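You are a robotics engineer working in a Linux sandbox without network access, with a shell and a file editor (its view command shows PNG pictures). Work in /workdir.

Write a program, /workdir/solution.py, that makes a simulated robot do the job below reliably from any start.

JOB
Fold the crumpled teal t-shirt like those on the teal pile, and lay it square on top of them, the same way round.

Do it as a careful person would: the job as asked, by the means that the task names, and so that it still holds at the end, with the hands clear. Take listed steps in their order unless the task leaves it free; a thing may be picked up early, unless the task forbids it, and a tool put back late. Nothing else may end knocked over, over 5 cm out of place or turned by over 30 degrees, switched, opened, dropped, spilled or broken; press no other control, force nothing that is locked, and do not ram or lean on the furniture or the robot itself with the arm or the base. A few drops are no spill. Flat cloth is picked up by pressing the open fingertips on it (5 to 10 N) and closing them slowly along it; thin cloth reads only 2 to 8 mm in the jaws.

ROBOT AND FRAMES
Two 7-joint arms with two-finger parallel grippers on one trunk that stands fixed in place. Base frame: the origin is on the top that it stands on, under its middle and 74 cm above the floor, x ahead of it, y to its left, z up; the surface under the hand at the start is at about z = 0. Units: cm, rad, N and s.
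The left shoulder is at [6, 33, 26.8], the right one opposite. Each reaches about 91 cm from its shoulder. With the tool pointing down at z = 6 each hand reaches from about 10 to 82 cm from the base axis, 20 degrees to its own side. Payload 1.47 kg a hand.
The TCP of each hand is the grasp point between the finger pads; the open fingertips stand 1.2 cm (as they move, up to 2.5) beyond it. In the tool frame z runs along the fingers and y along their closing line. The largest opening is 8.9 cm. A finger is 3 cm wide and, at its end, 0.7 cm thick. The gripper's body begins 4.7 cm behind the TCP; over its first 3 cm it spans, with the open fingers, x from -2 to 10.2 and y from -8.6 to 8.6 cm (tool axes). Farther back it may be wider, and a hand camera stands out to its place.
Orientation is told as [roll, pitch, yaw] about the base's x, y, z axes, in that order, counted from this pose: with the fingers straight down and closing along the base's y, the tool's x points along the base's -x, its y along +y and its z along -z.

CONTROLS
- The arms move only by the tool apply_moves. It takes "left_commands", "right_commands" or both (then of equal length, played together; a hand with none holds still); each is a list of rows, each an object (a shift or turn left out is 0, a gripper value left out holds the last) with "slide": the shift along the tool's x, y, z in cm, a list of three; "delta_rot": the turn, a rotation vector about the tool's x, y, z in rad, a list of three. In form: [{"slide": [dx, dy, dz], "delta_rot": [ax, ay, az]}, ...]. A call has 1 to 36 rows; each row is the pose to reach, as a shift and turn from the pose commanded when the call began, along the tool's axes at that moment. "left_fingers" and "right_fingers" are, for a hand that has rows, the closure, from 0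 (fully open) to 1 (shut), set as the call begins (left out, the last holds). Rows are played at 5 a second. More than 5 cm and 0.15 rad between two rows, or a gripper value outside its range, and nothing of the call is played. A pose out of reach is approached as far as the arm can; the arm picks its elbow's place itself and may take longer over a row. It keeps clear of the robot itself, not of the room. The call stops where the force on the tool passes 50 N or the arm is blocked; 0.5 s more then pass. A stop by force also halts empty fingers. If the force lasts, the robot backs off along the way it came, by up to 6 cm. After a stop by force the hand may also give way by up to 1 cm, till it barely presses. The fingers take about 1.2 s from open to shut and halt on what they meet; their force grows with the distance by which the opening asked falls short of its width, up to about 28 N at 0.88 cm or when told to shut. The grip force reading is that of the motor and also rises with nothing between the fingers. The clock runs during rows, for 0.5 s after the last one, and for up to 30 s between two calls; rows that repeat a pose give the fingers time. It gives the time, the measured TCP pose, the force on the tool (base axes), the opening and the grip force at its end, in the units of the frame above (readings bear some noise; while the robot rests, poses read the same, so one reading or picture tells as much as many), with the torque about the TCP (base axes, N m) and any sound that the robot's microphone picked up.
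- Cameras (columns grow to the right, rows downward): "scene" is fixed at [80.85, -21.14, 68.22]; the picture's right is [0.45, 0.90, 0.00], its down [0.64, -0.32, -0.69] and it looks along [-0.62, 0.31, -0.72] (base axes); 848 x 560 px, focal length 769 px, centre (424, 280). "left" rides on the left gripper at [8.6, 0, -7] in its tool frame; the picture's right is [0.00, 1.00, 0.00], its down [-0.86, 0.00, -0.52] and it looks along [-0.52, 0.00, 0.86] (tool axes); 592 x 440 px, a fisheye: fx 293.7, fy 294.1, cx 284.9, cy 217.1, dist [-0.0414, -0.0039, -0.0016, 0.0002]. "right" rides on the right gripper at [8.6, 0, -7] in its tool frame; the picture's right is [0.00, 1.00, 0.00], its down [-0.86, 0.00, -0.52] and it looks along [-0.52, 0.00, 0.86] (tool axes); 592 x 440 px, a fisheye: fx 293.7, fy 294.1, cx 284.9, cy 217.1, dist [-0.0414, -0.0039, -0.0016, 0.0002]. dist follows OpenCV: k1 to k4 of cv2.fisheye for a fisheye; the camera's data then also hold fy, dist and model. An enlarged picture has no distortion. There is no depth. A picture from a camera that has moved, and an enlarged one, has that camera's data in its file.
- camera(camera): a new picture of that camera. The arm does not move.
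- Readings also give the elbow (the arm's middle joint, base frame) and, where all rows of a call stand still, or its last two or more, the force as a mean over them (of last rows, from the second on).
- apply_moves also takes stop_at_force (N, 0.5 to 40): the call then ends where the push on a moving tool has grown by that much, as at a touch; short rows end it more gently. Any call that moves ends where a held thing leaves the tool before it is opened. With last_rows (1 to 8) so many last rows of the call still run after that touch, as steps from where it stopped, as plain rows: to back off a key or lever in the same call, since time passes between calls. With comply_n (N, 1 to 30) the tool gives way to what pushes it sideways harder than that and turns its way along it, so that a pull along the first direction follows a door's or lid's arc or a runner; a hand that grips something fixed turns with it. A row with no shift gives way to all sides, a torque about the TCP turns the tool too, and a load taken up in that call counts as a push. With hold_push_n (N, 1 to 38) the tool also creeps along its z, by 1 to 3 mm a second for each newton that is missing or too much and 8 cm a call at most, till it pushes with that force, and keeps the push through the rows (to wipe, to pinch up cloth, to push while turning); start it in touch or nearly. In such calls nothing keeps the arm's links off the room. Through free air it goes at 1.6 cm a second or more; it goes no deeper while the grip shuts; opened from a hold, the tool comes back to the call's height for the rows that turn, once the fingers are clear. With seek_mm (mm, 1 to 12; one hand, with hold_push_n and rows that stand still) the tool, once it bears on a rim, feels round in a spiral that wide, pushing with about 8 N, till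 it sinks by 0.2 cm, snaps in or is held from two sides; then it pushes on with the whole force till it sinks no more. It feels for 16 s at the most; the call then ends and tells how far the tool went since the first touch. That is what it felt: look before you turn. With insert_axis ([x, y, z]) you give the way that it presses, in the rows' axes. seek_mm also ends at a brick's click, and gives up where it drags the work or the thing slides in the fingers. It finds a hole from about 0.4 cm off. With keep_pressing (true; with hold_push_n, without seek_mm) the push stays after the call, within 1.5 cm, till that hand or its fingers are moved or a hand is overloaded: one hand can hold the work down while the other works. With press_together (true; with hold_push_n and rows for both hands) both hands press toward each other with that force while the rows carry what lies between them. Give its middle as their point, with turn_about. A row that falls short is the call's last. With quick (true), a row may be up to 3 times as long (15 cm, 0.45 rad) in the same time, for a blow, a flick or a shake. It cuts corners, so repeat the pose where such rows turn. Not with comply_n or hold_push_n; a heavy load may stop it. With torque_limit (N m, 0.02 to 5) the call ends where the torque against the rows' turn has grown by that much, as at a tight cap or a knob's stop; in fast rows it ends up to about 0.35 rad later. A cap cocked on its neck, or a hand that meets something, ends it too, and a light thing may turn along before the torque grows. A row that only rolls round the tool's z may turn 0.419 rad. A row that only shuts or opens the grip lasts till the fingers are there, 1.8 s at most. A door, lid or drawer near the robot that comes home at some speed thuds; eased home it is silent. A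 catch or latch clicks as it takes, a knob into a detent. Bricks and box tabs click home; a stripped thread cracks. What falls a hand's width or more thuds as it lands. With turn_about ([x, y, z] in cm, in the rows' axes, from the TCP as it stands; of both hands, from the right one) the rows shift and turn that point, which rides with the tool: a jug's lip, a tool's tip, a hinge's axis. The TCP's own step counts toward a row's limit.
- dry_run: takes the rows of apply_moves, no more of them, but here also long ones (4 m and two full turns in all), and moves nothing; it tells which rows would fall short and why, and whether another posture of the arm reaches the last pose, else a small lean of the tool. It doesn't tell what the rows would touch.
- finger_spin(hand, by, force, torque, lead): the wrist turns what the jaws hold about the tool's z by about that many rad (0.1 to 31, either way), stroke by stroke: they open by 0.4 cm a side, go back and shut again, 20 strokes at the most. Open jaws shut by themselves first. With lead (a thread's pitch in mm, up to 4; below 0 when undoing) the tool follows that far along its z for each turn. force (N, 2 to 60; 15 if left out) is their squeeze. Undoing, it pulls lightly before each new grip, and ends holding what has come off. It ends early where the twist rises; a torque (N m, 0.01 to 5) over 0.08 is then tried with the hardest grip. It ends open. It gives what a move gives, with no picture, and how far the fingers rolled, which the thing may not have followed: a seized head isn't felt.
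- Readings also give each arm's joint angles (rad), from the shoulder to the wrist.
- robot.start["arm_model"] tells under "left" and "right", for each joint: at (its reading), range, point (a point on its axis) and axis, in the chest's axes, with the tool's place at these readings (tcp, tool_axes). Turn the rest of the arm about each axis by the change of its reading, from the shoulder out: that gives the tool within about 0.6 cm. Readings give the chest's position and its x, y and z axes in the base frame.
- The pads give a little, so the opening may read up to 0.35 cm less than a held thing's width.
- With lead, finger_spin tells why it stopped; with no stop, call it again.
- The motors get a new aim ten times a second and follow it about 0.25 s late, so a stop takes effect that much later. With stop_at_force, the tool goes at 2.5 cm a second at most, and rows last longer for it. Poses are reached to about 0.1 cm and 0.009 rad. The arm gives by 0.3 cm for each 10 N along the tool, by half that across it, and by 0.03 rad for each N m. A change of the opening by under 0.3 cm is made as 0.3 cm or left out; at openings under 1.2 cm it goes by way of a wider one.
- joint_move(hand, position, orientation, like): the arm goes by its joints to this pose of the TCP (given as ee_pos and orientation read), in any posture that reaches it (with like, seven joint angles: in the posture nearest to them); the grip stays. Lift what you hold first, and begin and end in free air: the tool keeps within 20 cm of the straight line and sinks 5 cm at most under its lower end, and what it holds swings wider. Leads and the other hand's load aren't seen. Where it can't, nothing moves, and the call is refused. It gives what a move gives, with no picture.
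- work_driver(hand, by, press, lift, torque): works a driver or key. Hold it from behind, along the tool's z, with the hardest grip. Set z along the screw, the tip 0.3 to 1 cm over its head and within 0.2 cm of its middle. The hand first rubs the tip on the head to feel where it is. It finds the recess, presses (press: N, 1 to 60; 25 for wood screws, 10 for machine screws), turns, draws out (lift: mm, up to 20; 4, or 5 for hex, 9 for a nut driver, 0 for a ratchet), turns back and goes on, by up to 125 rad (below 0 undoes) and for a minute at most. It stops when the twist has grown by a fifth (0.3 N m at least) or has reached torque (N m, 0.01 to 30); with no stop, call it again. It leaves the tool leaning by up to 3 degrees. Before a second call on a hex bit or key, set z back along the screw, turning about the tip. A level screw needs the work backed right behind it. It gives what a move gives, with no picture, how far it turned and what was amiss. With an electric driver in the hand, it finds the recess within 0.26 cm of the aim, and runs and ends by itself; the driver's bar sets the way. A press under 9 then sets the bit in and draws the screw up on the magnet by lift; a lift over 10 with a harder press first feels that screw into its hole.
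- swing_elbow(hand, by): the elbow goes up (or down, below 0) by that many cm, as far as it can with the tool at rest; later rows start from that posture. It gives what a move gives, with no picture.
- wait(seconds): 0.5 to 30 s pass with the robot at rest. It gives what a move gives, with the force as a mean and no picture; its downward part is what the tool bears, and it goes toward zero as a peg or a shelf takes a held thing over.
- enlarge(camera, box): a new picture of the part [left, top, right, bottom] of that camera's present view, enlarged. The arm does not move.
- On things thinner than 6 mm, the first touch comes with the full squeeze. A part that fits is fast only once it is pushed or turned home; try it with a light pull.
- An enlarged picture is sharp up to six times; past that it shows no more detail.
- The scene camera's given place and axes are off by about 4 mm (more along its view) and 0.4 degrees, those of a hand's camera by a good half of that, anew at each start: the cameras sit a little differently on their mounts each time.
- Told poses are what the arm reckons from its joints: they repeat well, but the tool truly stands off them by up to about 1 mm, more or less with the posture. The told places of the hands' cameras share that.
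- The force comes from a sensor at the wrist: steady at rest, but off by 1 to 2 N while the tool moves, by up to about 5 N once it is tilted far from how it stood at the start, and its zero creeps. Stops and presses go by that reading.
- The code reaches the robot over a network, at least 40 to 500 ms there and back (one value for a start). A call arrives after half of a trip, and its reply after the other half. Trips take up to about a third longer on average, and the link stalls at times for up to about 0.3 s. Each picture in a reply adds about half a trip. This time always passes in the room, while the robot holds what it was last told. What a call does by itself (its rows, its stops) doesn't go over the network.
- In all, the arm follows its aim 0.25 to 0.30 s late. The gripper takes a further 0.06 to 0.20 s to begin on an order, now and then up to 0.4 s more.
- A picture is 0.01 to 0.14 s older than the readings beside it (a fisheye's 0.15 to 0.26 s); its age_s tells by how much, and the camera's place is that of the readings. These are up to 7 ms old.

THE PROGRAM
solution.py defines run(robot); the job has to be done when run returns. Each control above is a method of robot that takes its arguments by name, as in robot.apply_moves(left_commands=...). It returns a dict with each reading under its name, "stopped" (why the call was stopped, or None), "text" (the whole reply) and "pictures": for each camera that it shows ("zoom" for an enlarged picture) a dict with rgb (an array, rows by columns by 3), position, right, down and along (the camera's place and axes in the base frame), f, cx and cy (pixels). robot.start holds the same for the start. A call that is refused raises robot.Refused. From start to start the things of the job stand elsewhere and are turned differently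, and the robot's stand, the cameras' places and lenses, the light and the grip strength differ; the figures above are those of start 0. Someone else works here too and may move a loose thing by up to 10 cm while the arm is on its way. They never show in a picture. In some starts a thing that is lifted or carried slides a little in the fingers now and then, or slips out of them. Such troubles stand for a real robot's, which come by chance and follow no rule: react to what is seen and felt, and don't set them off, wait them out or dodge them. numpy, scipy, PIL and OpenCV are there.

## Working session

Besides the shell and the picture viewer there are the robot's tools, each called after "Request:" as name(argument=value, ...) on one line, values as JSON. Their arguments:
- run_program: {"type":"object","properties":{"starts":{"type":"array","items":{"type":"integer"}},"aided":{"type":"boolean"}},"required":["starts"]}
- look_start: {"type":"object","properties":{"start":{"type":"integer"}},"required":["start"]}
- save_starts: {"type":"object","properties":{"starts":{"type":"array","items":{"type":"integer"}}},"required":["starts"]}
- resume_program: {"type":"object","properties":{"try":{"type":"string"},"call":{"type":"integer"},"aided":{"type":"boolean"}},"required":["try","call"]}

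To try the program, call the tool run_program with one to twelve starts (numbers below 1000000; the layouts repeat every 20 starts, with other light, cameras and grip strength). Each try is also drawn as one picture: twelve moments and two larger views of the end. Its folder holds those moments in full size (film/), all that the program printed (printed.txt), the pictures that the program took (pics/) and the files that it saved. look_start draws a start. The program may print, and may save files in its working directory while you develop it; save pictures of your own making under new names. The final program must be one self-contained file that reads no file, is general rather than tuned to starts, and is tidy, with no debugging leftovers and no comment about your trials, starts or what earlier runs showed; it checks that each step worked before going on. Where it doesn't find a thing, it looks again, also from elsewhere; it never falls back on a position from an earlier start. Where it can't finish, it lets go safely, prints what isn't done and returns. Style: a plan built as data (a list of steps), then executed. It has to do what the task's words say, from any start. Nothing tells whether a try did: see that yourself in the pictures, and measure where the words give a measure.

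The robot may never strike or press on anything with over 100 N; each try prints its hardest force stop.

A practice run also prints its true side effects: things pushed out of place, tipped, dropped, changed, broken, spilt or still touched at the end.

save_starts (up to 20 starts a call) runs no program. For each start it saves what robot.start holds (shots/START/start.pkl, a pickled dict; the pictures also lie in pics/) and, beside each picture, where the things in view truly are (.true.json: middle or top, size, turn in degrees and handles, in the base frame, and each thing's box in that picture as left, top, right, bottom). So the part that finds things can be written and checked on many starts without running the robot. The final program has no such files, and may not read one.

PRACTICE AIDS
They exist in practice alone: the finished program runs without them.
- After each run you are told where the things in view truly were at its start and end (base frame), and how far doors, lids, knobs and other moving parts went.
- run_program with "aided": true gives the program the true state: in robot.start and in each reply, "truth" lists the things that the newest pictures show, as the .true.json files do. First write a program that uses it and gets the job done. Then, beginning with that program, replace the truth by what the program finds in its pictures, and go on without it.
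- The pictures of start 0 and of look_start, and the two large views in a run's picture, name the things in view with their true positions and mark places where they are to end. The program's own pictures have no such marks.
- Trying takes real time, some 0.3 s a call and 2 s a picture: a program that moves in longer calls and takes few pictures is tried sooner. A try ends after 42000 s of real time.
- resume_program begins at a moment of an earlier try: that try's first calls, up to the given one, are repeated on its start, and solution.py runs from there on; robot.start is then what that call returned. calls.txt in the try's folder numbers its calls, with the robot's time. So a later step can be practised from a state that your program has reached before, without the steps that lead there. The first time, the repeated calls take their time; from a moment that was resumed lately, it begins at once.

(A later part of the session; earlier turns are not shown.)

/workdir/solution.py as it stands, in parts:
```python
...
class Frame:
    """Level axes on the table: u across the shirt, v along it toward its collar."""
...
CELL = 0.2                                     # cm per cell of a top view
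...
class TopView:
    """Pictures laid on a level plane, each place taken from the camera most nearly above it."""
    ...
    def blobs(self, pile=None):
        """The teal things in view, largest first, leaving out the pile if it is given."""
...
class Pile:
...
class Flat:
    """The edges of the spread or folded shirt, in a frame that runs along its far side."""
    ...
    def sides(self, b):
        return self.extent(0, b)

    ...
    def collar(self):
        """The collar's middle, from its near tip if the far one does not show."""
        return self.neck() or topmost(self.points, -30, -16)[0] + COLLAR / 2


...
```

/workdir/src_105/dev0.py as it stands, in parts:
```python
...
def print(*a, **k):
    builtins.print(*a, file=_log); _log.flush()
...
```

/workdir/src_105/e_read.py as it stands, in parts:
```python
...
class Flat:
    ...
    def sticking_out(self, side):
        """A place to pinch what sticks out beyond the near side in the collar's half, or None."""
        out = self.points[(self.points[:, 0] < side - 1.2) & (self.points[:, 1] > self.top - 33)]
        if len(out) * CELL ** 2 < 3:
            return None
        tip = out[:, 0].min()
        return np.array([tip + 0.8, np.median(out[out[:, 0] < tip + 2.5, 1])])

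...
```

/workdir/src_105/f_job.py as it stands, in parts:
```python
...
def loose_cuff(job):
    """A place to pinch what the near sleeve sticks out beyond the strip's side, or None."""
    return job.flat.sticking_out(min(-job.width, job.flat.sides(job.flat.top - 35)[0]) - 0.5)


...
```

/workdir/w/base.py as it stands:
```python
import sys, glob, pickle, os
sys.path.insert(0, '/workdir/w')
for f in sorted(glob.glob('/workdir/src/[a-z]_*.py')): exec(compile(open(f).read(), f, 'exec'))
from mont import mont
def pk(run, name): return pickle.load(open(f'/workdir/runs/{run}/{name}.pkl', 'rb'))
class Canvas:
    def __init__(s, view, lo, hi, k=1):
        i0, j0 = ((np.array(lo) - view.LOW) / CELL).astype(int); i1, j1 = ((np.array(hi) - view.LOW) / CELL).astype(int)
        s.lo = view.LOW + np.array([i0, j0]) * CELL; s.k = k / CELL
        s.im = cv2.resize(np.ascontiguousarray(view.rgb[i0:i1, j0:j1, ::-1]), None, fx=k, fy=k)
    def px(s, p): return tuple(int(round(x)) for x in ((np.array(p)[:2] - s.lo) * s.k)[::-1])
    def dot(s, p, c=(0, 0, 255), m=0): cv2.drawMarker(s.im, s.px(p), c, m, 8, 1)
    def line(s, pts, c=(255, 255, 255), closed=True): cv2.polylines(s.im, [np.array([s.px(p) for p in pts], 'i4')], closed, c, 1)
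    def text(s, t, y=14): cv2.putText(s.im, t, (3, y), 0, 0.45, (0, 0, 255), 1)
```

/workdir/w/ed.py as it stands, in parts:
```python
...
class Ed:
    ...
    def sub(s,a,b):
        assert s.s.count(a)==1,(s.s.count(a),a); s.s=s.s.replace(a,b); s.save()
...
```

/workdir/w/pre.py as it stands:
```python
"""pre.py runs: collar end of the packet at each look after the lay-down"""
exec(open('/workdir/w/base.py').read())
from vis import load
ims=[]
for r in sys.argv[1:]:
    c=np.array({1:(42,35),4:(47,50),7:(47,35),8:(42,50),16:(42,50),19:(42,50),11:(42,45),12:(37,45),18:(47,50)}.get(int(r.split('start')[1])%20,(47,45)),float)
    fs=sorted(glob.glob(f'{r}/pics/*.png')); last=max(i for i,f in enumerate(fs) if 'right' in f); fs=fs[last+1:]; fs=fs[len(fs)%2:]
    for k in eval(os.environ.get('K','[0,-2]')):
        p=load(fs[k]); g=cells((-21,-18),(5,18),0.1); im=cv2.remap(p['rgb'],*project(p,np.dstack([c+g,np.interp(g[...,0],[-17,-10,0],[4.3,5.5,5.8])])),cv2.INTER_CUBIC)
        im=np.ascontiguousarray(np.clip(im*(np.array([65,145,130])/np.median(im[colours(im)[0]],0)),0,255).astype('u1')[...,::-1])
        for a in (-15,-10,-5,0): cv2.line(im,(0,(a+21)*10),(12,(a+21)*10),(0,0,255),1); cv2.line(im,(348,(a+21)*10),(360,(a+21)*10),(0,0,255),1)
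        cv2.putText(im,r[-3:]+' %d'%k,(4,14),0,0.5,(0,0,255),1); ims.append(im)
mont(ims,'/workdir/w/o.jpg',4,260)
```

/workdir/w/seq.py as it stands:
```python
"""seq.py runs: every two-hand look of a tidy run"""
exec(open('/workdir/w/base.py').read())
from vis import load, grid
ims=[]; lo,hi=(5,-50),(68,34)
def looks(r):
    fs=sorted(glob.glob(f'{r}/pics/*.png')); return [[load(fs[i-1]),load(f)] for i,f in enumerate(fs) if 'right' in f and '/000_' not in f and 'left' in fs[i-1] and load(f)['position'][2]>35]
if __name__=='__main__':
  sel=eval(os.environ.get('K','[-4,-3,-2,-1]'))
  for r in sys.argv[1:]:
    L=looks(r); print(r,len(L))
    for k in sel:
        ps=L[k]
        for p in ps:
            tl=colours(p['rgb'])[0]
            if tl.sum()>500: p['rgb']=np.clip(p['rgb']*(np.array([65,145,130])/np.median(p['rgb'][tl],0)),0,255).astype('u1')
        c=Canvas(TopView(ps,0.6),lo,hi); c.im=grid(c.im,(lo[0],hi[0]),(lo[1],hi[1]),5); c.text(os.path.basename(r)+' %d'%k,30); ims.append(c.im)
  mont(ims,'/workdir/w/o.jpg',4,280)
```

View /workdir/w/o.jpg

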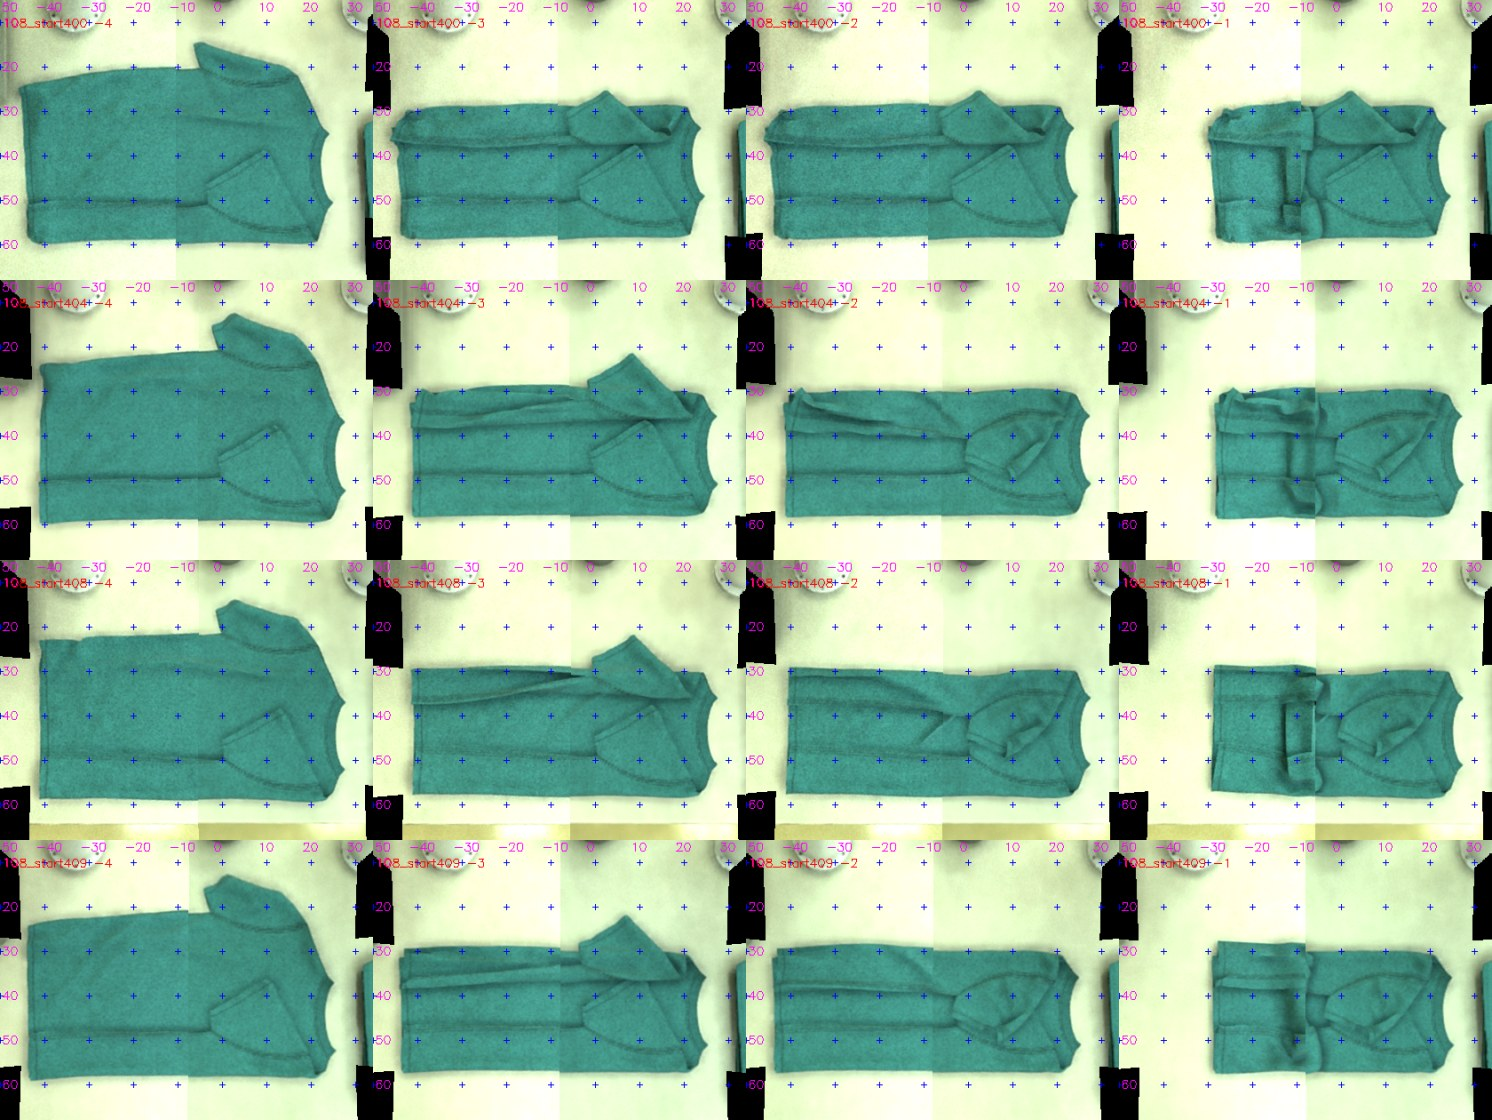

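View /workdir/runs/108_start400/film.png

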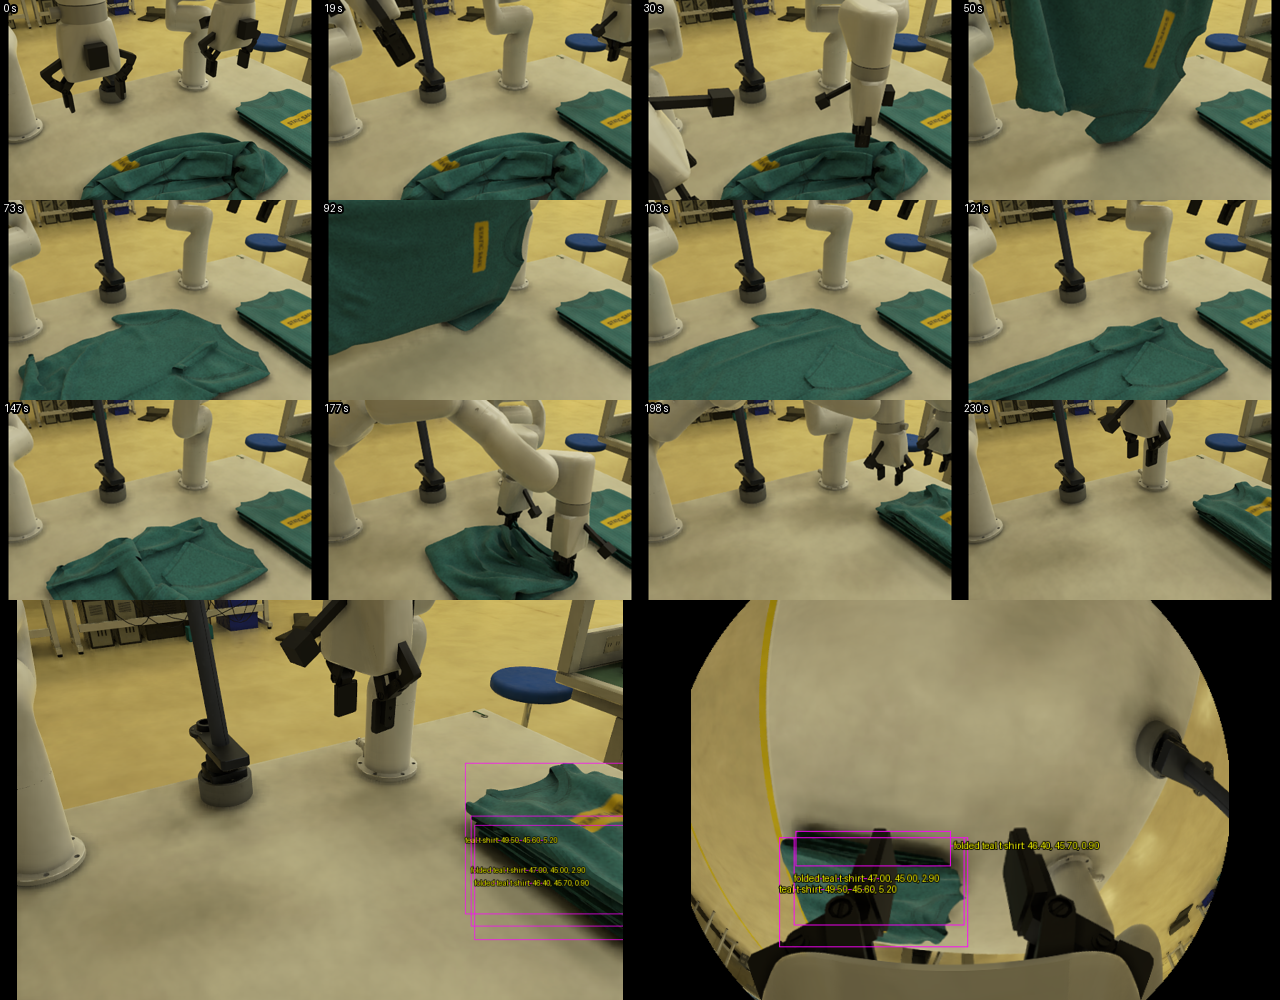

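View /workdir/runs/108_start404/film.png

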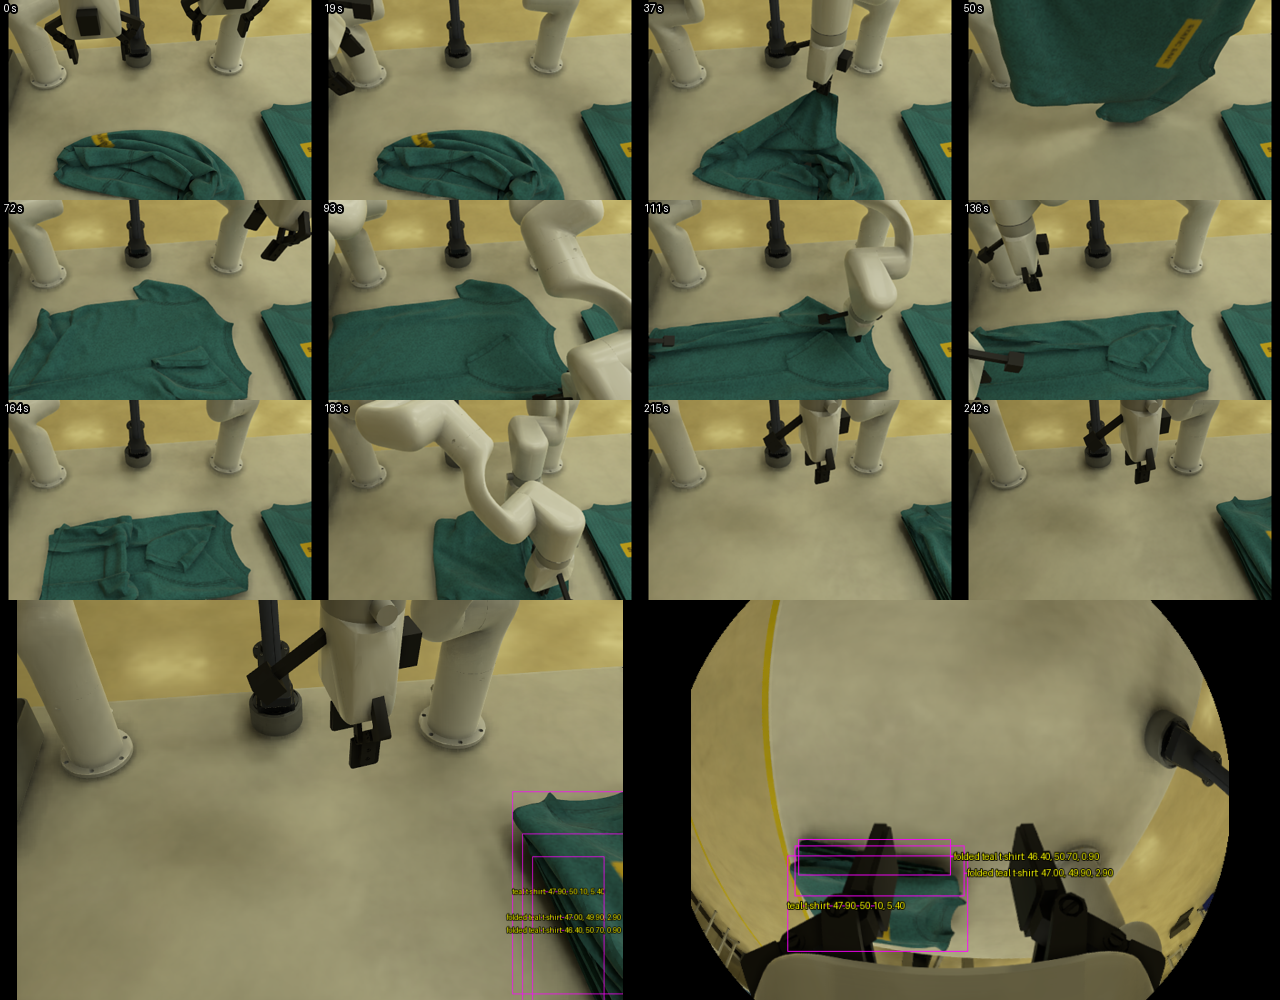

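```bash
cd /workdir; cmp solution.py w/sol_105.py && echo same; cat > w/slv.py <<'E'
__name__='x'
exec(open('/workdir/w/seq.py').read())
C={1:(42,35),4:(47,50),7:(47,35),8:(42,50),16:(42,50),19:(42,50),11:(42,45),12:(37,45),18:(47,50)}
out={}
for r in sys.argv[1:]:
    c=np.array(C.get(int(r.split('start')[1])%20,(47,45)),float); u=np.array([np.cos(.017),np.sin(.017)])
    pile=Pile(Frame(c,u),35,27.8,3.8); bench=Frame(np.array([43.5,min(c[1]-19.4,27.5)]),u)
    L=looks(r)
    if len(L)<6: continue
    try:
        F=[Flat(TopView(ps,0.6).blobs(pile)[0],bench) for ps in L[-4:-1]]
        w=np.clip(-2*F[0].collar(),26.8,28.5); s=r[5:]+' w %.1f'%w
        for f in F[1:]:
            s35=f.sides(f.top-35)[0]; side=min(-w,s35); P=f.points[f.points[:,1]>f.top-33]; t=P[P[:,0].argmin()]
            s+=' | s35 %.1f s7 %.1f tip %.1f @%.0f A1.7 %.1f A1.5 %.1f A1.2 %.1f'%(s35,f.sides(f.top-7)[0],side-t[0],t[1]-f.top,*[(P[:,0]<side-k).sum()*.04 for k in (1.7,1.5,1.2)])
        print(s)
    except Exception as e: print(r,repr(e))
E
python3 w/slv.py runs/108_* runs/105_* runs/104_*; K=[0,-2] python3 w/pre.py runs/108_start404 runs/105_start398 runs/108_start401 runs/108_start407
```

```text
same
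108_start400 w 28.5 | s35 -29.5 s7 -28.9 tip 2.7 @-22 A1.7 2.4 A1.5 3.1 A1.2 4.0 | s35 -29.5 s7 -28.9 tip 2.7 @-22 A1.7 2.4 A1.5 3.2 A1.2 4.1
108_start401 w 27.1 | s35 -28.5 s7 -27.3 tip 6.9 @-19 A1.7 32.0 A1.5 34.4 A1.2 38.5 | s35 -27.3 s7 -27.1 tip -0.0 @-8 A1.7 0.0 A1.5 0.0 A1.2 0.0
108_start402 w 28.3 | s35 -27.8 s7 -27.9 tip 6.4 @-19 A1.7 28.8 A1.5 31.2 A1.2 33.7 | s35 -27.0 s7 -28.1 tip 0.0 @-5 A1.7 0.0 A1.5 0.0 A1.2 0.0
108_start403 w 28.5 | s35 -30.5 s7 -29.3 tip 5.7 @-19 A1.7 22.2 A1.5 24.3 A1.2 27.6 | s35 -27.5 s7 -28.8 tip 0.5 @-6 A1.7 0.0 A1.5 0.0 A1.2 0.0
108_start404 w 28.4 | s35 -28.9 s7 -27.2 tip 7.0 @-19 A1.7 36.2 A1.5 39.1 A1.2 42.1 | s35 -27.2 s7 -27.4 tip -0.5 @-15 A1.7 0.0 A1.5 0.0 A1.2 0.0
108_start406 w 26.8 | s35 -29.5 s7 -28.0 tip 5.2 @-18 A1.7 17.0 A1.5 18.9 A1.2 21.7 | s35 -26.7 s7 -27.2 tip 0.6 @-5 A1.7 0.0 A1.5 0.0 A1.2 0.0
108_start407 w 26.8 | s35 -26.7 s7 -27.9 tip 9.4 @-20 A1.7 78.1 A1.5 81.8 A1.2 87.8 | s35 -25.9 s7 -27.0 tip 0.3 @-5 A1.7 0.0 A1.5 0.0 A1.2 0.0
108_start408 w 28.4 | s35 -28.5 s7 -27.6 tip 7.2 @-19 A1.7 41.7 A1.5 44.7 A1.2 48.9 | s35 -27.3 s7 -28.1 tip -0.3 @-6 A1.7 0.0 A1.5 0.0 A1.2 0.0
108_start409 w 26.8 | s35 -27.2 s7 -26.2 tip 7.1 @-18 A1.7 40.4 A1.5 43.4 A1.2 47.8 | s35 -27.2 s7 -26.3 tip -0.4 @-33 A1.7 0.0 A1.5 0.0 A1.2 0.0
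108_start410 w 26.8 | s35 -26.9 s7 -27.4 tip 8.6 @-19 A1.7 59.4 A1.5 63.0 A1.2 68.1 | s35 -27.0 s7 -27.3 tip 0.5 @-15 A1.7 0.0 A1.5 0.0 A1.2 0.0
108_start411 w 27.3 | s35 -28.0 s7 -27.1 tip 6.2 @-18 A1.7 27.0 A1.5 29.4 A1.2 33.0 | s35 -27.6 s7 -27.6 tip -0.0 @-7 A1.7 0.0 A1.5 0.0 A1.2 0.0
105_start387 w 27.3 | s35 -28.3 s7 -28.0 tip 7.4 @-19 A1.7 41.4 A1.5 44.7 A1.2 49.9 | s35 -27.3 s7 -28.0 tip 0.9 @-5 A1.7 0.0 A1.5 0.0 A1.2 0.0
105_start388 w 28.5 | s35 -28.5 s7 -28.2 tip 6.0 @-21 A1.7 24.4 A1.5 27.0 A1.2 29.8 | s35 -27.6 s7 -28.2 tip -0.3 @-17 A1.7 0.0 A1.5 0.0 A1.2 0.0
105_start389 w 28.5 | s35 -29.7 s7 -28.6 tip 7.1 @-20 A1.7 42.8 A1.5 45.6 A1.2 49.5 | s35 -26.5 s7 -28.6 tip 0.3 @-9 A1.7 0.0 A1.5 0.0 A1.2 0.0
105_start390 w 28.5 | s35 -29.6 s7 -29.0 tip 6.8 @-19 A1.7 40.3 A1.5 43.3 A1.2 47.8 | s35 -27.8 s7 -29.6 tip 1.2 @-5 A1.7 0.0 A1.5 0.0 A1.2 0.0
105_start391 w 26.8 | s35 -27.3 s7 -26.9 tip 7.8 @-19 A1.7 48.8 A1.5 52.2 A1.2 57.2 | s35 -27.6 s7 -27.1 tip -0.1 @-11 A1.7 0.0 A1.5 0.0 A1.2 0.0
105_start392 w 27.2 | s35 -26.7 s7 -26.0 tip 6.5 @-18 A1.7 33.2 A1.5 35.7 A1.2 39.4 | s35 -26.9 s7 -26.3 tip -0.5 @-11 A1.7 0.0 A1.5 0.0 A1.2 0.0
105_start393 w 26.8 | s35 -27.3 s7 -26.7 tip 9.2 @-18 A1.7 74.5 A1.5 77.8 A1.2 82.7 | s35 -26.5 s7 -26.8 tip 0.5 @-12 A1.7 0.0 A1.5 0.0 A1.2 0.0
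105_start394 w 28.5 | s35 -30.8 s7 -29.6 tip 3.6 @-20 A1.7 6.0 A1.5 7.2 A1.2 9.2 | s35 -28.0 s7 -30.4 tip 2.2 @-5 A1.7 1.1 A1.5 2.2 A1.2 4.2
105_start395 w 26.8 | s35 -26.6 s7 -26.2 tip 7.2 @-19 A1.7 39.7 A1.5 42.7 A1.2 45.8 | s35 -26.4 s7 -26.5 tip -0.0 @-14 A1.7 0.0 A1.5 0.0 A1.2 0.0
105_start396 w 28.5 | s35 -27.3 s7 -28.2 tip -0.3 @-13 A1.7 0.0 A1.5 0.0 A1.2 0.0 | s35 -27.3 s7 -28.2 tip -0.3 @-13 A1.7 0.0 A1.5 0.0 A1.2 0.0
105_start398 w 26.8 | s35 -28.5 s7 -27.4 tip 6.7 @-18 A1.7 34.2 A1.5 37.0 A1.2 42.7 | s35 -27.7 s7 -27.7 tip 0.4 @-10 A1.7 0.0 A1.5 0.0 A1.2 0.0
105_start399 w 28.5 | s35 -29.1 s7 -29.6 tip 5.7 @-19 A1.7 21.6 A1.5 23.7 A1.2 27.2 | s35 -27.7 s7 -29.2 tip 0.9 @-5 A1.7 0.0 A1.5 0.0 A1.2 0.0
104_start373 w 26.8 | s35 -27.3 s7 -27.0 tip 7.7 @-20 A1.7 49.3 A1.5 52.6 A1.2 57.2 | s35 -24.9 s7 -27.2 tip 0.5 @-5 A1.7 0.0 A1.5 0.0 A1.2 0.0
104_start374 w 28.5 | s35 -29.1 s7 -28.9 tip 7.4 @-20 A1.7 47.8 A1.5 51.0 A1.2 55.8 | s35 -26.9 s7 -28.9 tip 0.6 @-8 A1.7 0.0 A1.5 0.0 A1.2 0.0
104_start375 w 26.8 | s35 -27.9 s7 -28.7 tip 1.1 @-16 A1.7 0.0 A1.5 0.0 A1.2 0.0 | s35 -21.4 s7 -19.9 tip -6.3 @-33 A1.7 0.0 A1.5 0.0 A1.2 0.0
104_start376 w 28.5 | s35 -29.3 s7 -27.7 tip 5.9 @-21 A1.7 25.3 A1.5 28.0 A1.2 31.1 | s35 -26.4 s7 -27.9 tip -0.2 @-13 A1.7 0.0 A1.5 0.0 A1.2 0.0
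104_start378 w 28.4 | s35 -29.4 s7 -28.0 tip 6.1 @-19 A1.7 24.9 A1.5 27.2 A1.2 31.2 | s35 -27.4 s7 -28.0 tip -0.2 @-5 A1.7 0.0 A1.5 0.0 A1.2 0.0
104_start379 w 28.5 | s35 -29.6 s7 -29.1 tip 6.2 @-21 A1.7 26.8 A1.5 29.3 A1.2 33.5 | s35 -27.4 s7 -29.4 tip 0.9 @-8 A1.7 0.0 A1.5 0.0 A1.2 0.0
104_start380 w 26.8 | s35 -25.1 s7 -26.8 tip 8.7 @-19 A1.7 63.8 A1.5 67.3 A1.2 72.5 | s35 -25.6 s7 -27.4 tip 1.0 @-4 A1.7 0.0 A1.5 0.0 A1.2 0.0
104_start381 w 26.8 | s35 -26.9 s7 -27.1 tip 7.9 @-20 A1.7 49.5 A1.5 52.9 A1.2 58.6 | s35 -26.2 s7 -27.3 tip 0.6 @-12 A1.7 0.0 A1.5 0.0 A1.2 0.0
104_start382 w 27.2 | s35 -27.4 s7 -28.1 tip 6.2 @-18 A1.7 27.9 A1.5 30.3 A1.2 34.4 | s35 -26.2 s7 -26.8 tip -0.3 @-13 A1.7 0.0 A1.5 0.0 A1.2 0.0
104_start383 w 28.5 | s35 -28.6 s7 -28.8 tip 6.8 @-20 A1.7 32.8 A1.5 35.8 A1.2 40.5 | s35 -27.9 s7 -29.1 tip 0.7 @-10 A1.7 0.0 A1.5 0.0 A1.2 0.0
104_start384 w 26.8 | s35 -27.4 s7 -27.0 tip 7.9 @-18 A1.7 49.5 A1.5 52.9 A1.2 58.4 | s35 -26.8 s7 -27.3 tip 0.7 @-4 A1.7 0.0 A1.5 0.0 A1.2 0.0
104_start386 w 27.6 | s35 -28.8 s7 -27.8 tip 6.7 @-18 A1.7 33.6 A1.5 36.2 A1.2 40.5 | s35 -28.8 s7 -27.8 tip -0.2 @-33 A1.7 0.0 A1.5 0.0 A1.2 0.0
```

View /workdir/w/o.jpg

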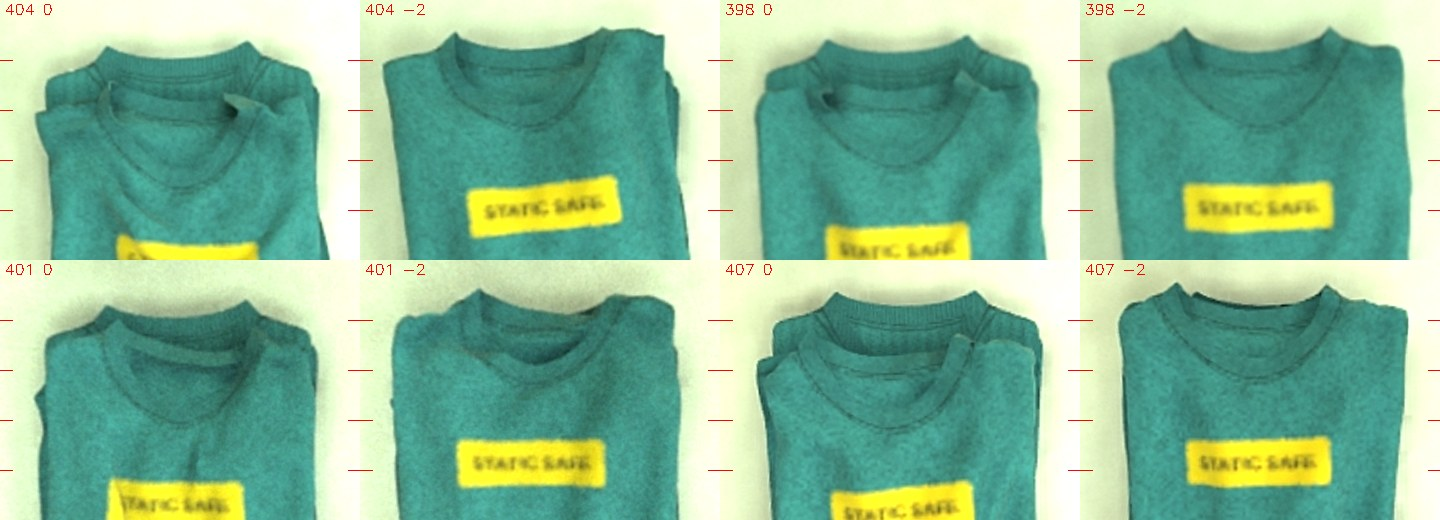

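```bash
cd /workdir && cat > w/x.py <<'E'
import sys; sys.path.insert(0,'/workdir/w')
from ed import Ed
e=Ed('e_read.py')
e.sub('''        """A place to pinch what sticks out beyond the near side in the collar's half, or None."""
        out = self.points[(self.points[:, 0] < side - 1.2) & (self.points[:, 1] > self.top - 33)]
        if len(out) * CELL ** 2 < 3:
            return None
''','''        """A place to pinch what sticks out beyond the near side in the collar's half, or None."""
        allowed = np.interp(self.top - self.points[:, 1], [8, 16], [2.2, 1])      # the shoulder may bulge a little
        out = self.points[(self.points[:, 0] < side - allowed) & (self.points[:, 1] > self.top - 33)]
        if len(out) * CELL ** 2 < 0.7:
            return None
''')
e=Ed('f_job.py')
e.sub("job.flat.sides(job.flat.top - 35)[0]) - 0.5)","job.flat.sides(job.flat.top - 35)[0]))")
E
python3 w/x.py && sh mk.sh final && diff w/sol_105.py solution.py
python3 - <<'E'
s=open('/workdir/w/slv.py').read()
i=s.index("            s+=' | s35"); j=s.index("        print(s)")
open('/workdir/w/slv2.py','w').write(s[:i]+"            c_=f.sticking_out(side); s+=' | tip %.1f -> %s'%(side-t[0], None if c_ is None else c_.round(1))\n"+s[j:])
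E
python3 w/slv2.py runs/108_* runs/105_* runs/104_*; python3 w/replay.py runs/108_start408 w/sol_105.py solution.py | tail -5
```

```text
724,725c724,726
<         out = self.points[(self.points[:, 0] < side - 1.2) & (self.points[:, 1] > self.top - 33)]
<         if len(out) * CELL ** 2 < 3:
---
>         allowed = np.interp(self.top - self.points[:, 1], [8, 16], [2.2, 1])      # the shoulder may bulge a little
>         out = self.points[(self.points[:, 0] < side - allowed) & (self.points[:, 1] > self.top - 33)]
>         if len(out) * CELL ** 2 < 0.7:
1031c1032
<     return job.flat.sticking_out(min(-job.width, job.flat.sides(job.flat.top - 35)[0]) - 0.5)
---
>     return job.flat.sticking_out(min(-job.width, job.flat.sides(job.flat.top - 35)[0]))
108_start400 w 28.5 | tip 2.7 -> [-31.4 -21.8] | tip 2.7 -> [-31.4 -21.8]
108_start401 w 27.1 | tip 6.9 -> [-34.6 -19.2] | tip -0.0 -> None
108_start402 w 28.3 | tip 6.4 -> [-33.8 -19.6] | tip 0.0 -> None
108_start403 w 28.5 | tip 5.7 -> [-35.4 -19.4] | tip 0.5 -> None
108_start404 w 28.4 | tip 7.0 -> [-35.  -19.1] | tip -0.5 -> None
108_start406 w 26.8 | tip 5.2 -> [-33.9 -18.5] | tip 0.6 -> None
108_start407 w 26.8 | tip 9.4 -> [-35.4 -20.4] | tip 0.3 -> None
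108_start408 w 28.4 | tip 7.2 -> [-34.8 -19.3] | tip -0.3 -> None
108_start409 w 26.8 | tip 7.1 -> [-33.6 -18.4] | tip -0.4 -> None
108_start410 w 26.8 | tip 8.6 -> [-34.7 -19.7] | tip 0.5 -> None
108_start411 w 27.3 | tip 6.2 -> [-33.4 -19. ] | tip -0.0 -> None
105_start387 w 27.3 | tip 7.4 -> [-34.9 -19.3] | tip 0.9 -> None
105_start388 w 28.5 | tip 6.0 -> [-33.7 -20.7] | tip -0.3 -> None
105_start389 w 28.5 | tip 7.1 -> [-36. -21.] | tip 0.3 -> None
105_start390 w 28.5 | tip 6.8 -> [-35.7 -19.7] | tip 1.2 -> None
105_start391 w 26.8 | tip 7.8 -> [-34.3 -19.3] | tip -0.1 -> None
105_start392 w 27.2 | tip 6.5 -> [-32.9 -18.5] | tip -0.5 -> None
105_start393 w 26.8 | tip 9.2 -> [-35.7 -18.7] | tip 0.5 -> None
105_start394 w 28.5 | tip 3.6 -> [-33.6 -21. ] | tip 2.2 -> None
105_start395 w 26.8 | tip 7.2 -> [-33.2 -18.9] | tip -0.0 -> None
105_start396 w 28.5 | tip -0.3 -> None | tip -0.3 -> None
105_start398 w 26.8 | tip 6.7 -> [-34.4 -18.7] | tip 0.4 -> None
105_start399 w 28.5 | tip 5.7 -> [-34.  -20.1] | tip 0.9 -> None
104_start373 w 26.8 | tip 7.7 -> [-34.1 -20.3] | tip 0.5 -> None
104_start374 w 28.5 | tip 7.4 -> [-35.7 -21.1] | tip 0.6 -> None
104_start375 w 26.8 | tip 1.1 -> [-28.2 -19.3] | tip -6.3 -> None
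104_start376 w 28.5 | tip 5.9 -> [-34.4 -20.9] | tip -0.2 -> None
104_start378 w 28.4 | tip 6.1 -> [-34.7 -19.3] | tip -0.2 -> None
104_start379 w 28.5 | tip 6.2 -> [-34.9 -20.4] | tip 0.9 -> None
104_start380 w 26.8 | tip 8.7 -> [-34.7 -20.1] | tip 1.0 -> None
104_start381 w 26.8 | tip 7.9 -> [-34. -20.] | tip 0.6 -> None
104_start382 w 27.2 | tip 6.2 -> [-32.8 -17.7] | tip -0.3 -> None
104_start383 w 28.5 | tip 6.8 -> [-34.6 -21. ] | tip 0.7 -> None
104_start384 w 26.8 | tip 7.9 -> [-34.5 -19.6] | tip 0.7 -> None
104_start386 w 27.6 | tip 6.7 -> [-34.7 -19.1] | tip -0.2 -> None
95 95
```

```bash
cd /workdir && sed -i 's/\[8, 16\], \[2.2, 1\])      #/[8, 16], [2.2, 1.3])    #/' src/e_read.py && sh mk.sh final && diff w/sol_105.py solution.py; python3 w/slv2.py runs/108_start400 runs/105_start394 runs/104_start375 runs/108_start406; python3 w/replay.py runs/108_start408 w/sol_105.py solution.py | tail -3; python3 w/replay.py runs/092_start346 w/sol_105.py solution.py | tail -3; cp solution.py w/sol_109.py; cp -r src src_109
```

```text
724,725c724,726
<         out = self.points[(self.points[:, 0] < side - 1.2) & (self.points[:, 1] > self.top - 33)]
<         if len(out) * CELL ** 2 < 3:
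---
>         allowed = np.interp(self.top - self.points[:, 1], [8, 16], [2.2, 1.3])    # the shoulder may bulge a little
>         out = self.points[(self.points[:, 0] < side - allowed) & (self.points[:, 1] > self.top - 33)]
>         if len(out) * CELL ** 2 < 0.7:
1031c1032
<     return job.flat.sticking_out(min(-job.width, job.flat.sides(job.flat.top - 35)[0]) - 0.5)
---
>     return job.flat.sticking_out(min(-job.width, job.flat.sides(job.flat.top - 35)[0]))
108_start400 w 28.5 | tip 2.7 -> [-31.4 -21.8] | tip 2.7 -> [-31.4 -21.8]
105_start394 w 28.5 | tip 3.6 -> [-33.6 -20.8] | tip 2.2 -> None
104_start375 w 26.8 | tip 1.1 -> None | tip -6.3 -> None
108_start406 w 26.8 | tip 5.2 -> [-33.9 -18.5] | tip 0.6 -> None
95 95
95 95
```

Request:
run_program(starts=[400,412,413,414,415,416,417,418,419,420,421,422], aided=false)

```text
start 400: the program ran to its end; ended at 231 s after 139 calls; force stops 0; side effects: none; picture: runs/109_start400/film.png
truly, at the start (base frame, cm): teal t-shirt middle [47.2, 4.0, 2.0], its own corners (two of the hem, then the upper outer ends) [[60.3, 6.1, 0.2], [56.1, 9.0, 0.2], [55.6, 5.8, 0.5], [50.9, 10.1, 6.8]], the middle of its top edge [44.0, -20.5, 0.8], 26% lying open; folded teal t-shirt middle [47.0, 45.0, 2.9], turned 91.0 degrees; folded teal t-shirt middle [46.4, 45.7, 0.9], turned 89.0 degrees
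truly, at the end (base frame, cm): teal t-shirt middle [49.5, 45.0, 5.1], its own corners (two of the hem, then the upper outer ends) [[37.0, 36.8, 4.3], [38.0, 58.4, 4.1], [47.8, 49.2, 5.2], [38.0, 43.2, 4.0]], the middle of its top edge [30.5, 46.0, 4.1], 31% lying open; folded teal t-shirt middle [47.0, 45.0, 2.9], turned 91.0 degrees; folded teal t-shirt middle [46.4, 45.7, 0.9], turned 89.0 degrees

start 412: the program ran to its end; ended at 279 s after 144 calls; force stops 0; side effects: none; picture: runs/109_start412/film.png
truly, at the start (base frame, cm): teal t-shirt middle [43.6, -1.8, 2.0], its own corners (two of the hem, then the upper outer ends) [[56.6, 0.2, 0.2], [52.4, 3.2, 0.2], [51.9, -0.1, 0.5], [47.2, 4.3, 6.8]], the middle of its top edge [40.2, -26.3, 0.8], 26% lying open; folded teal t-shirt middle [37.0, 44.9, 2.9], turned 91.0 degrees
truly, at the end (base frame, cm): teal t-shirt middle [39.7, 44.3, 5.4], its own corners (two of the hem, then the upper outer ends) [[26.7, 37.9, 5.2], [30.0, 52.4, 4.5], [34.0, 43.5, 5.5], [35.3, 47.9, 5.6]], the middle of its top edge [20.7, 44.1, 4.1], 30% lying open; folded teal t-shirt middle [37.0, 44.9, 2.9], turned 91.0 degrees; folded teal t-shirt middle [36.4, 45.7, 0.9], turned 89.0 degrees

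start 413: the program ran to its end; ended at 286 s after 142 calls; force stops 0; side effects: none; picture: runs/109_start413/film.png
truly, at the start (base frame, cm): teal t-shirt middle [47.3, 2.7, 2.0], its own corners (two of the hem, then the upper outer ends) [[60.5, 3.3, 0.2], [56.6, 6.7, 0.1], [55.8, 3.6, 0.5], [51.5, 8.4, 6.8]], the middle of its top edge [41.4, -21.3, 0.8], 26% lying open; folded teal t-shirt middle [47.0, 45.0, 2.9], turned 91.0 degrees
truly, at the end (base frame, cm): teal t-shirt middle [47.4, 43.8, 5.3], its own corners (two of the hem, then the upper outer ends) [[30.5, 38.4, 5.1], [36.3, 49.3, 5.8], [45.0, 43.1, 4.4], [42.0, 50.6, 6.5]], the middle of its top edge [30.1, 44.4, 4.1], 28% lying open; folded teal t-shirt middle [47.0, 45.0, 2.9], turned 91.0 degrees; folded teal t-shirt middle [46.4, 45.7, 0.9], turned 89.0 degrees

start 414: the program ran to its end; ended at 264 s after 150 calls; force stops 0; side effects: none; picture: runs/109_start414/film.png
truly, at the start (base frame, cm): teal t-shirt middle [45.1, -3.2, 2.0], its own corners (two of the hem, then the upper outer ends) [[56.9, 2.8, 0.2], [52.0, 4.3, 0.2], [52.5, 1.0, 0.5], [46.7, 3.7, 6.8]], the middle of its top edge [49.5, -27.6, 0.8], 26% lying open
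truly, at the end (base frame, cm): teal t-shirt middle [48.6, 45.1, 5.1], its own corners (two of the hem, then the upper outer ends) [[36.1, 39.5, 4.6], [36.0, 55.7, 4.1], [44.1, 42.1, 4.4], [40.5, 49.4, 5.0]], the middle of its top edge [30.7, 45.8, 4.1], 30% lying open; folded teal t-shirt middle [47.0, 44.9, 2.9], turned 91.0 degrees; folded teal t-shirt middle [46.4, 45.7, 0.9], turned 89.0 degrees

start 415: the program ran to its end; ended at 278 s after 139 calls; force stops 0; side effects: none; picture: runs/109_start415/film.png
truly, at the start (base frame, cm): teal t-shirt middle [48.3, 0.2, 2.0], its own corners (two of the hem, then the upper outer ends) [[61.4, 2.3, 0.2], [57.1, 5.3, 0.2], [56.7, 2.0, 0.5], [51.9, 6.3, 6.8]], the middle of its top edge [45.2, -24.4, 0.8], 26% lying open; folded teal t-shirt middle [47.0, 45.0, 2.9], turned 91.0 degrees; folded teal t-shirt middle [46.4, 45.7, 0.9], turned 89.0 degrees
truly, at the end (base frame, cm): teal t-shirt middle [50.2, 44.3, 5.5], its own corners (two of the hem, then the upper outer ends) [[35.9, 36.7, 4.4], [37.8, 56.6, 4.1], [49.1, 47.6, 5.8], [41.1, 44.9, 4.4]], the middle of its top edge [31.1, 45.7, 4.1], 31% lying open; folded teal t-shirt middle [47.0, 45.0, 2.9], turned 91.0 degrees; folded teal t-shirt middle [46.4, 45.7, 0.9], turned 89.0 degrees

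start 416: the program ran to its end; ended at 274 s after 153 calls; force stops 0; side effects: none; picture: runs/109_start416/film.png
truly, at the start (base frame, cm): teal t-shirt middle [44.3, 3.8, 2.0], its own corners (two of the hem, then the upper outer ends) [[56.9, 7.8, 0.2], [52.2, 10.1, 0.2], [52.3, 6.8, 0.5], [46.9, 10.3, 6.8]], the middle of its top edge [44.8, -21.0, 0.8], 26% lying open; folded teal t-shirt middle [42.0, 49.9, 2.9], turned 91.0 degrees; folded teal t-shirt middle [41.4, 50.7, 0.9], turned 89.0 degrees
truly, at the end (base frame, cm): teal t-shirt middle [44.1, 49.8, 5.6], its own corners (two of the hem, then the upper outer ends) [[31.5, 42.9, 5.1], [29.1, 60.9, 5.0], [41.3, 47.1, 5.3], [37.3, 53.3, 4.9]], the middle of its top edge [26.2, 50.3, 4.1], 27% lying open; folded teal t-shirt middle [42.0, 49.9, 2.9], turned 91.0 degrees; folded teal t-shirt middle [41.4, 50.7, 0.9], turned 89.0 degrees

start 417: the program ran to its end; ended at 30 s after 23 calls; force stops 0; side effects: none; picture: runs/109_start417/film.png
truly, at the start (base frame, cm): teal t-shirt middle [45.8, 1.5, 2.0], its own corners (two of the hem, then the upper outer ends) [[57.7, -4.1, 0.2], [55.9, 0.8, 0.2], [53.7, -1.7, 0.5], [52.2, 4.5, 6.8]], the middle of its top edge [29.3, -17.0, 0.8], 26% lying open
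truly, at the end (base frame, cm): teal t-shirt middle [45.8, 1.5, 2.0], its own corners (two of the hem, then the upper outer ends) [[57.7, -4.1, 0.2], [55.9, 0.8, 0.2], [53.7, -1.7, 0.5], [52.2, 4.5, 6.8]], the middle of its top edge [29.3, -17.0, 0.8], 26% lying open; folded teal t-shirt middle [79.2, 33.9, 2.9], turned 46.0 degrees; folded teal t-shirt middle [79.2, 34.8, 0.9], turned 44.0 degrees
Gave up: there is no room to spread the shirt between the pile and the robot. Not done: choose a place to fold; hang the shirt up by one side; lay it out face down; fold the far side in; hang it smooth; fold the near side in; turn the sleeve in; bring the hem within reach; fold the hem up; lay the shirt on the pile; draw it square.

start 418: the program ran to its end; ended at 228 s after 138 calls; force stops 0; side effects: none; picture: runs/109_start418/film.png
truly, at the start (base frame, cm): teal t-shirt middle [48.4, 8.6, 2.0], its own corners (two of the hem, then the upper outer ends) [[61.6, 9.6, 0.2], [57.6, 12.9, 0.2], [56.8, 9.6, 0.5], [52.5, 14.3, 6.8]], the middle of its top edge [43.1, -15.6, 0.8], 26% lying open; folded teal t-shirt middle [47.0, 50.0, 2.9], turned 91.0 degrees; folded teal t-shirt middle [46.4, 50.7, 0.9], turned 89.0 degrees
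truly, at the end (base frame, cm): teal t-shirt middle [49.6, 51.2, 5.4], its own corners (two of the hem, then the upper outer ends) [[36.3, 38.8, 4.5], [37.5, 58.1, 5.0], [47.7, 53.6, 4.4], [44.4, 51.7, 5.8]], the middle of its top edge [31.4, 49.8, 4.1], 30% lying open; folded teal t-shirt middle [47.0, 50.0, 2.9], turned 91.0 degrees; folded teal t-shirt middle [46.4, 50.7, 0.9], turned 89.0 degrees

start 419: the program ran to its end; ended at 270 s after 152 calls; force stops 0; side effects: none; picture: runs/109_start419/film.png
truly, at the start (base frame, cm): teal t-shirt middle [41.6, 6.7, 2.0], its own corners (two of the hem, then the upper outer ends) [[54.1, 11.0, 0.2], [49.4, 13.2, 0.2], [49.5, 9.9, 0.5], [44.1, 13.3, 6.8]], the middle of its top edge [42.7, -18.0, 0.8], 26% lying open; folded teal t-shirt middle [42.0, 49.9, 2.9], turned 91.0 degrees; folded teal t-shirt middle [41.4, 50.7, 0.9], turned 89.0 degrees
truly, at the end (base frame, cm): teal t-shirt middle [42.3, 49.1, 5.4], its own corners (two of the hem, then the upper outer ends) [[24.9, 42.6, 4.1], [29.8, 58.9, 4.5], [42.5, 49.0, 4.5], [36.8, 53.3, 6.7]], the middle of its top edge [25.1, 49.5, 4.1], 28% lying open; folded teal t-shirt middle [42.0, 49.9, 2.9], turned 91.0 degrees; folded teal t-shirt middle [41.4, 50.7, 0.9], turned 89.0 degrees
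hang it smooth: the hem is curled
hang it smooth: the hem is curled

start 420: the program ran to its end; ended at 271 s after 147 calls; force stops 0; side effects: none; picture: runs/109_start420/film.png
truly, at the start (base frame, cm): teal t-shirt middle [47.2, 4.0, 2.0], its own corners (two of the hem, then the upper outer ends) [[60.3, 6.1, 0.2], [56.1, 9.0, 0.2], [55.6, 5.8, 0.5], [50.9, 10.1, 6.8]], the middle of its top edge [44.0, -20.5, 0.8], 26% lying open; folded teal t-shirt middle [47.0, 45.0, 2.9], turned 91.0 degrees; folded teal t-shirt middle [46.4, 45.7, 0.9], turned 89.0 degrees
truly, at the end (base frame, cm): teal t-shirt middle [47.4, 45.9, 5.3], its own corners (two of the hem, then the upper outer ends) [[35.2, 41.0, 4.5], [33.6, 54.4, 6.7], [44.9, 48.2, 4.4], [41.8, 46.6, 6.2]], the middle of its top edge [30.9, 44.9, 4.1], 28% lying open; folded teal t-shirt middle [47.0, 45.0, 2.9], turned 91.0 degrees; folded teal t-shirt middle [46.4, 45.7, 0.9], turned 89.0 degrees

start 421: the program ran to its end; ended at 315 s after 180 calls; force stops 0; side effects: none; picture: runs/109_start421/film.png
truly, at the start (base frame, cm): teal t-shirt middle [46.5, -11.9, 2.0], its own corners (two of the hem, then the upper outer ends) [[59.4, -9.2, 0.2], [55.0, -6.4, 0.2], [54.7, -9.7, 0.5], [49.8, -5.6, 6.8]], the middle of its top edge [44.5, -36.6, 0.8], 26% lying open; folded teal t-shirt middle [42.0, 34.9, 2.9], turned 91.0 degrees; folded teal t-shirt middle [41.4, 35.7, 0.9], turned 89.0 degrees
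truly, at the end (base frame, cm): teal t-shirt middle [47.6, 35.2, 5.3], its own corners (two of the hem, then the upper outer ends) [[35.1, 28.4, 4.4], [33.3, 44.4, 4.1], [46.2, 34.3, 4.4], [47.3, 35.9, 6.1]], the middle of its top edge [32.4, 35.8, 4.1], 26% lying open; folded teal t-shirt middle [41.8, 34.9, 2.9], turned 90.0 degrees; folded teal t-shirt middle [41.3, 35.7, 0.9], turned 88.0 degrees
draw it square: the fingers did not catch the cloth
Gave up: the fingers did not catch the cloth. Not done: draw it square.

start 422: the program ran to its end; ended at 249 s after 139 calls; force stops 0; side effects: none; picture: runs/109_start422/film.png
truly, at the start (base frame, cm): teal t-shirt middle [48.5, 1.2, 2.0], its own corners (two of the hem, then the upper outer ends) [[61.0, 5.4, 0.2], [56.3, 7.6, 0.2], [56.4, 4.4, 0.5], [51.0, 7.8, 6.8]], the middle of its top edge [49.3, -23.5, 0.8], 26% lying open; folded teal t-shirt middle [47.0, 45.0, 2.9], turned 91.0 degrees; folded teal t-shirt middle [46.4, 45.7, 0.9], turned 89.0 degrees
truly, at the end (base frame, cm): teal t-shirt middle [49.2, 45.1, 5.3], its own corners (two of the hem, then the upper outer ends) [[36.8, 38.9, 4.6], [35.9, 53.7, 4.1], [45.1, 48.9, 4.4], [42.4, 45.6, 5.5]], the middle of its top edge [30.6, 45.0, 4.1], 30% lying open; folded teal t-shirt middle [47.0, 45.0, 2.9], turned 91.0 degrees; folded teal t-shirt middle [46.4, 45.7, 0.9], turned 89.0 degrees
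```

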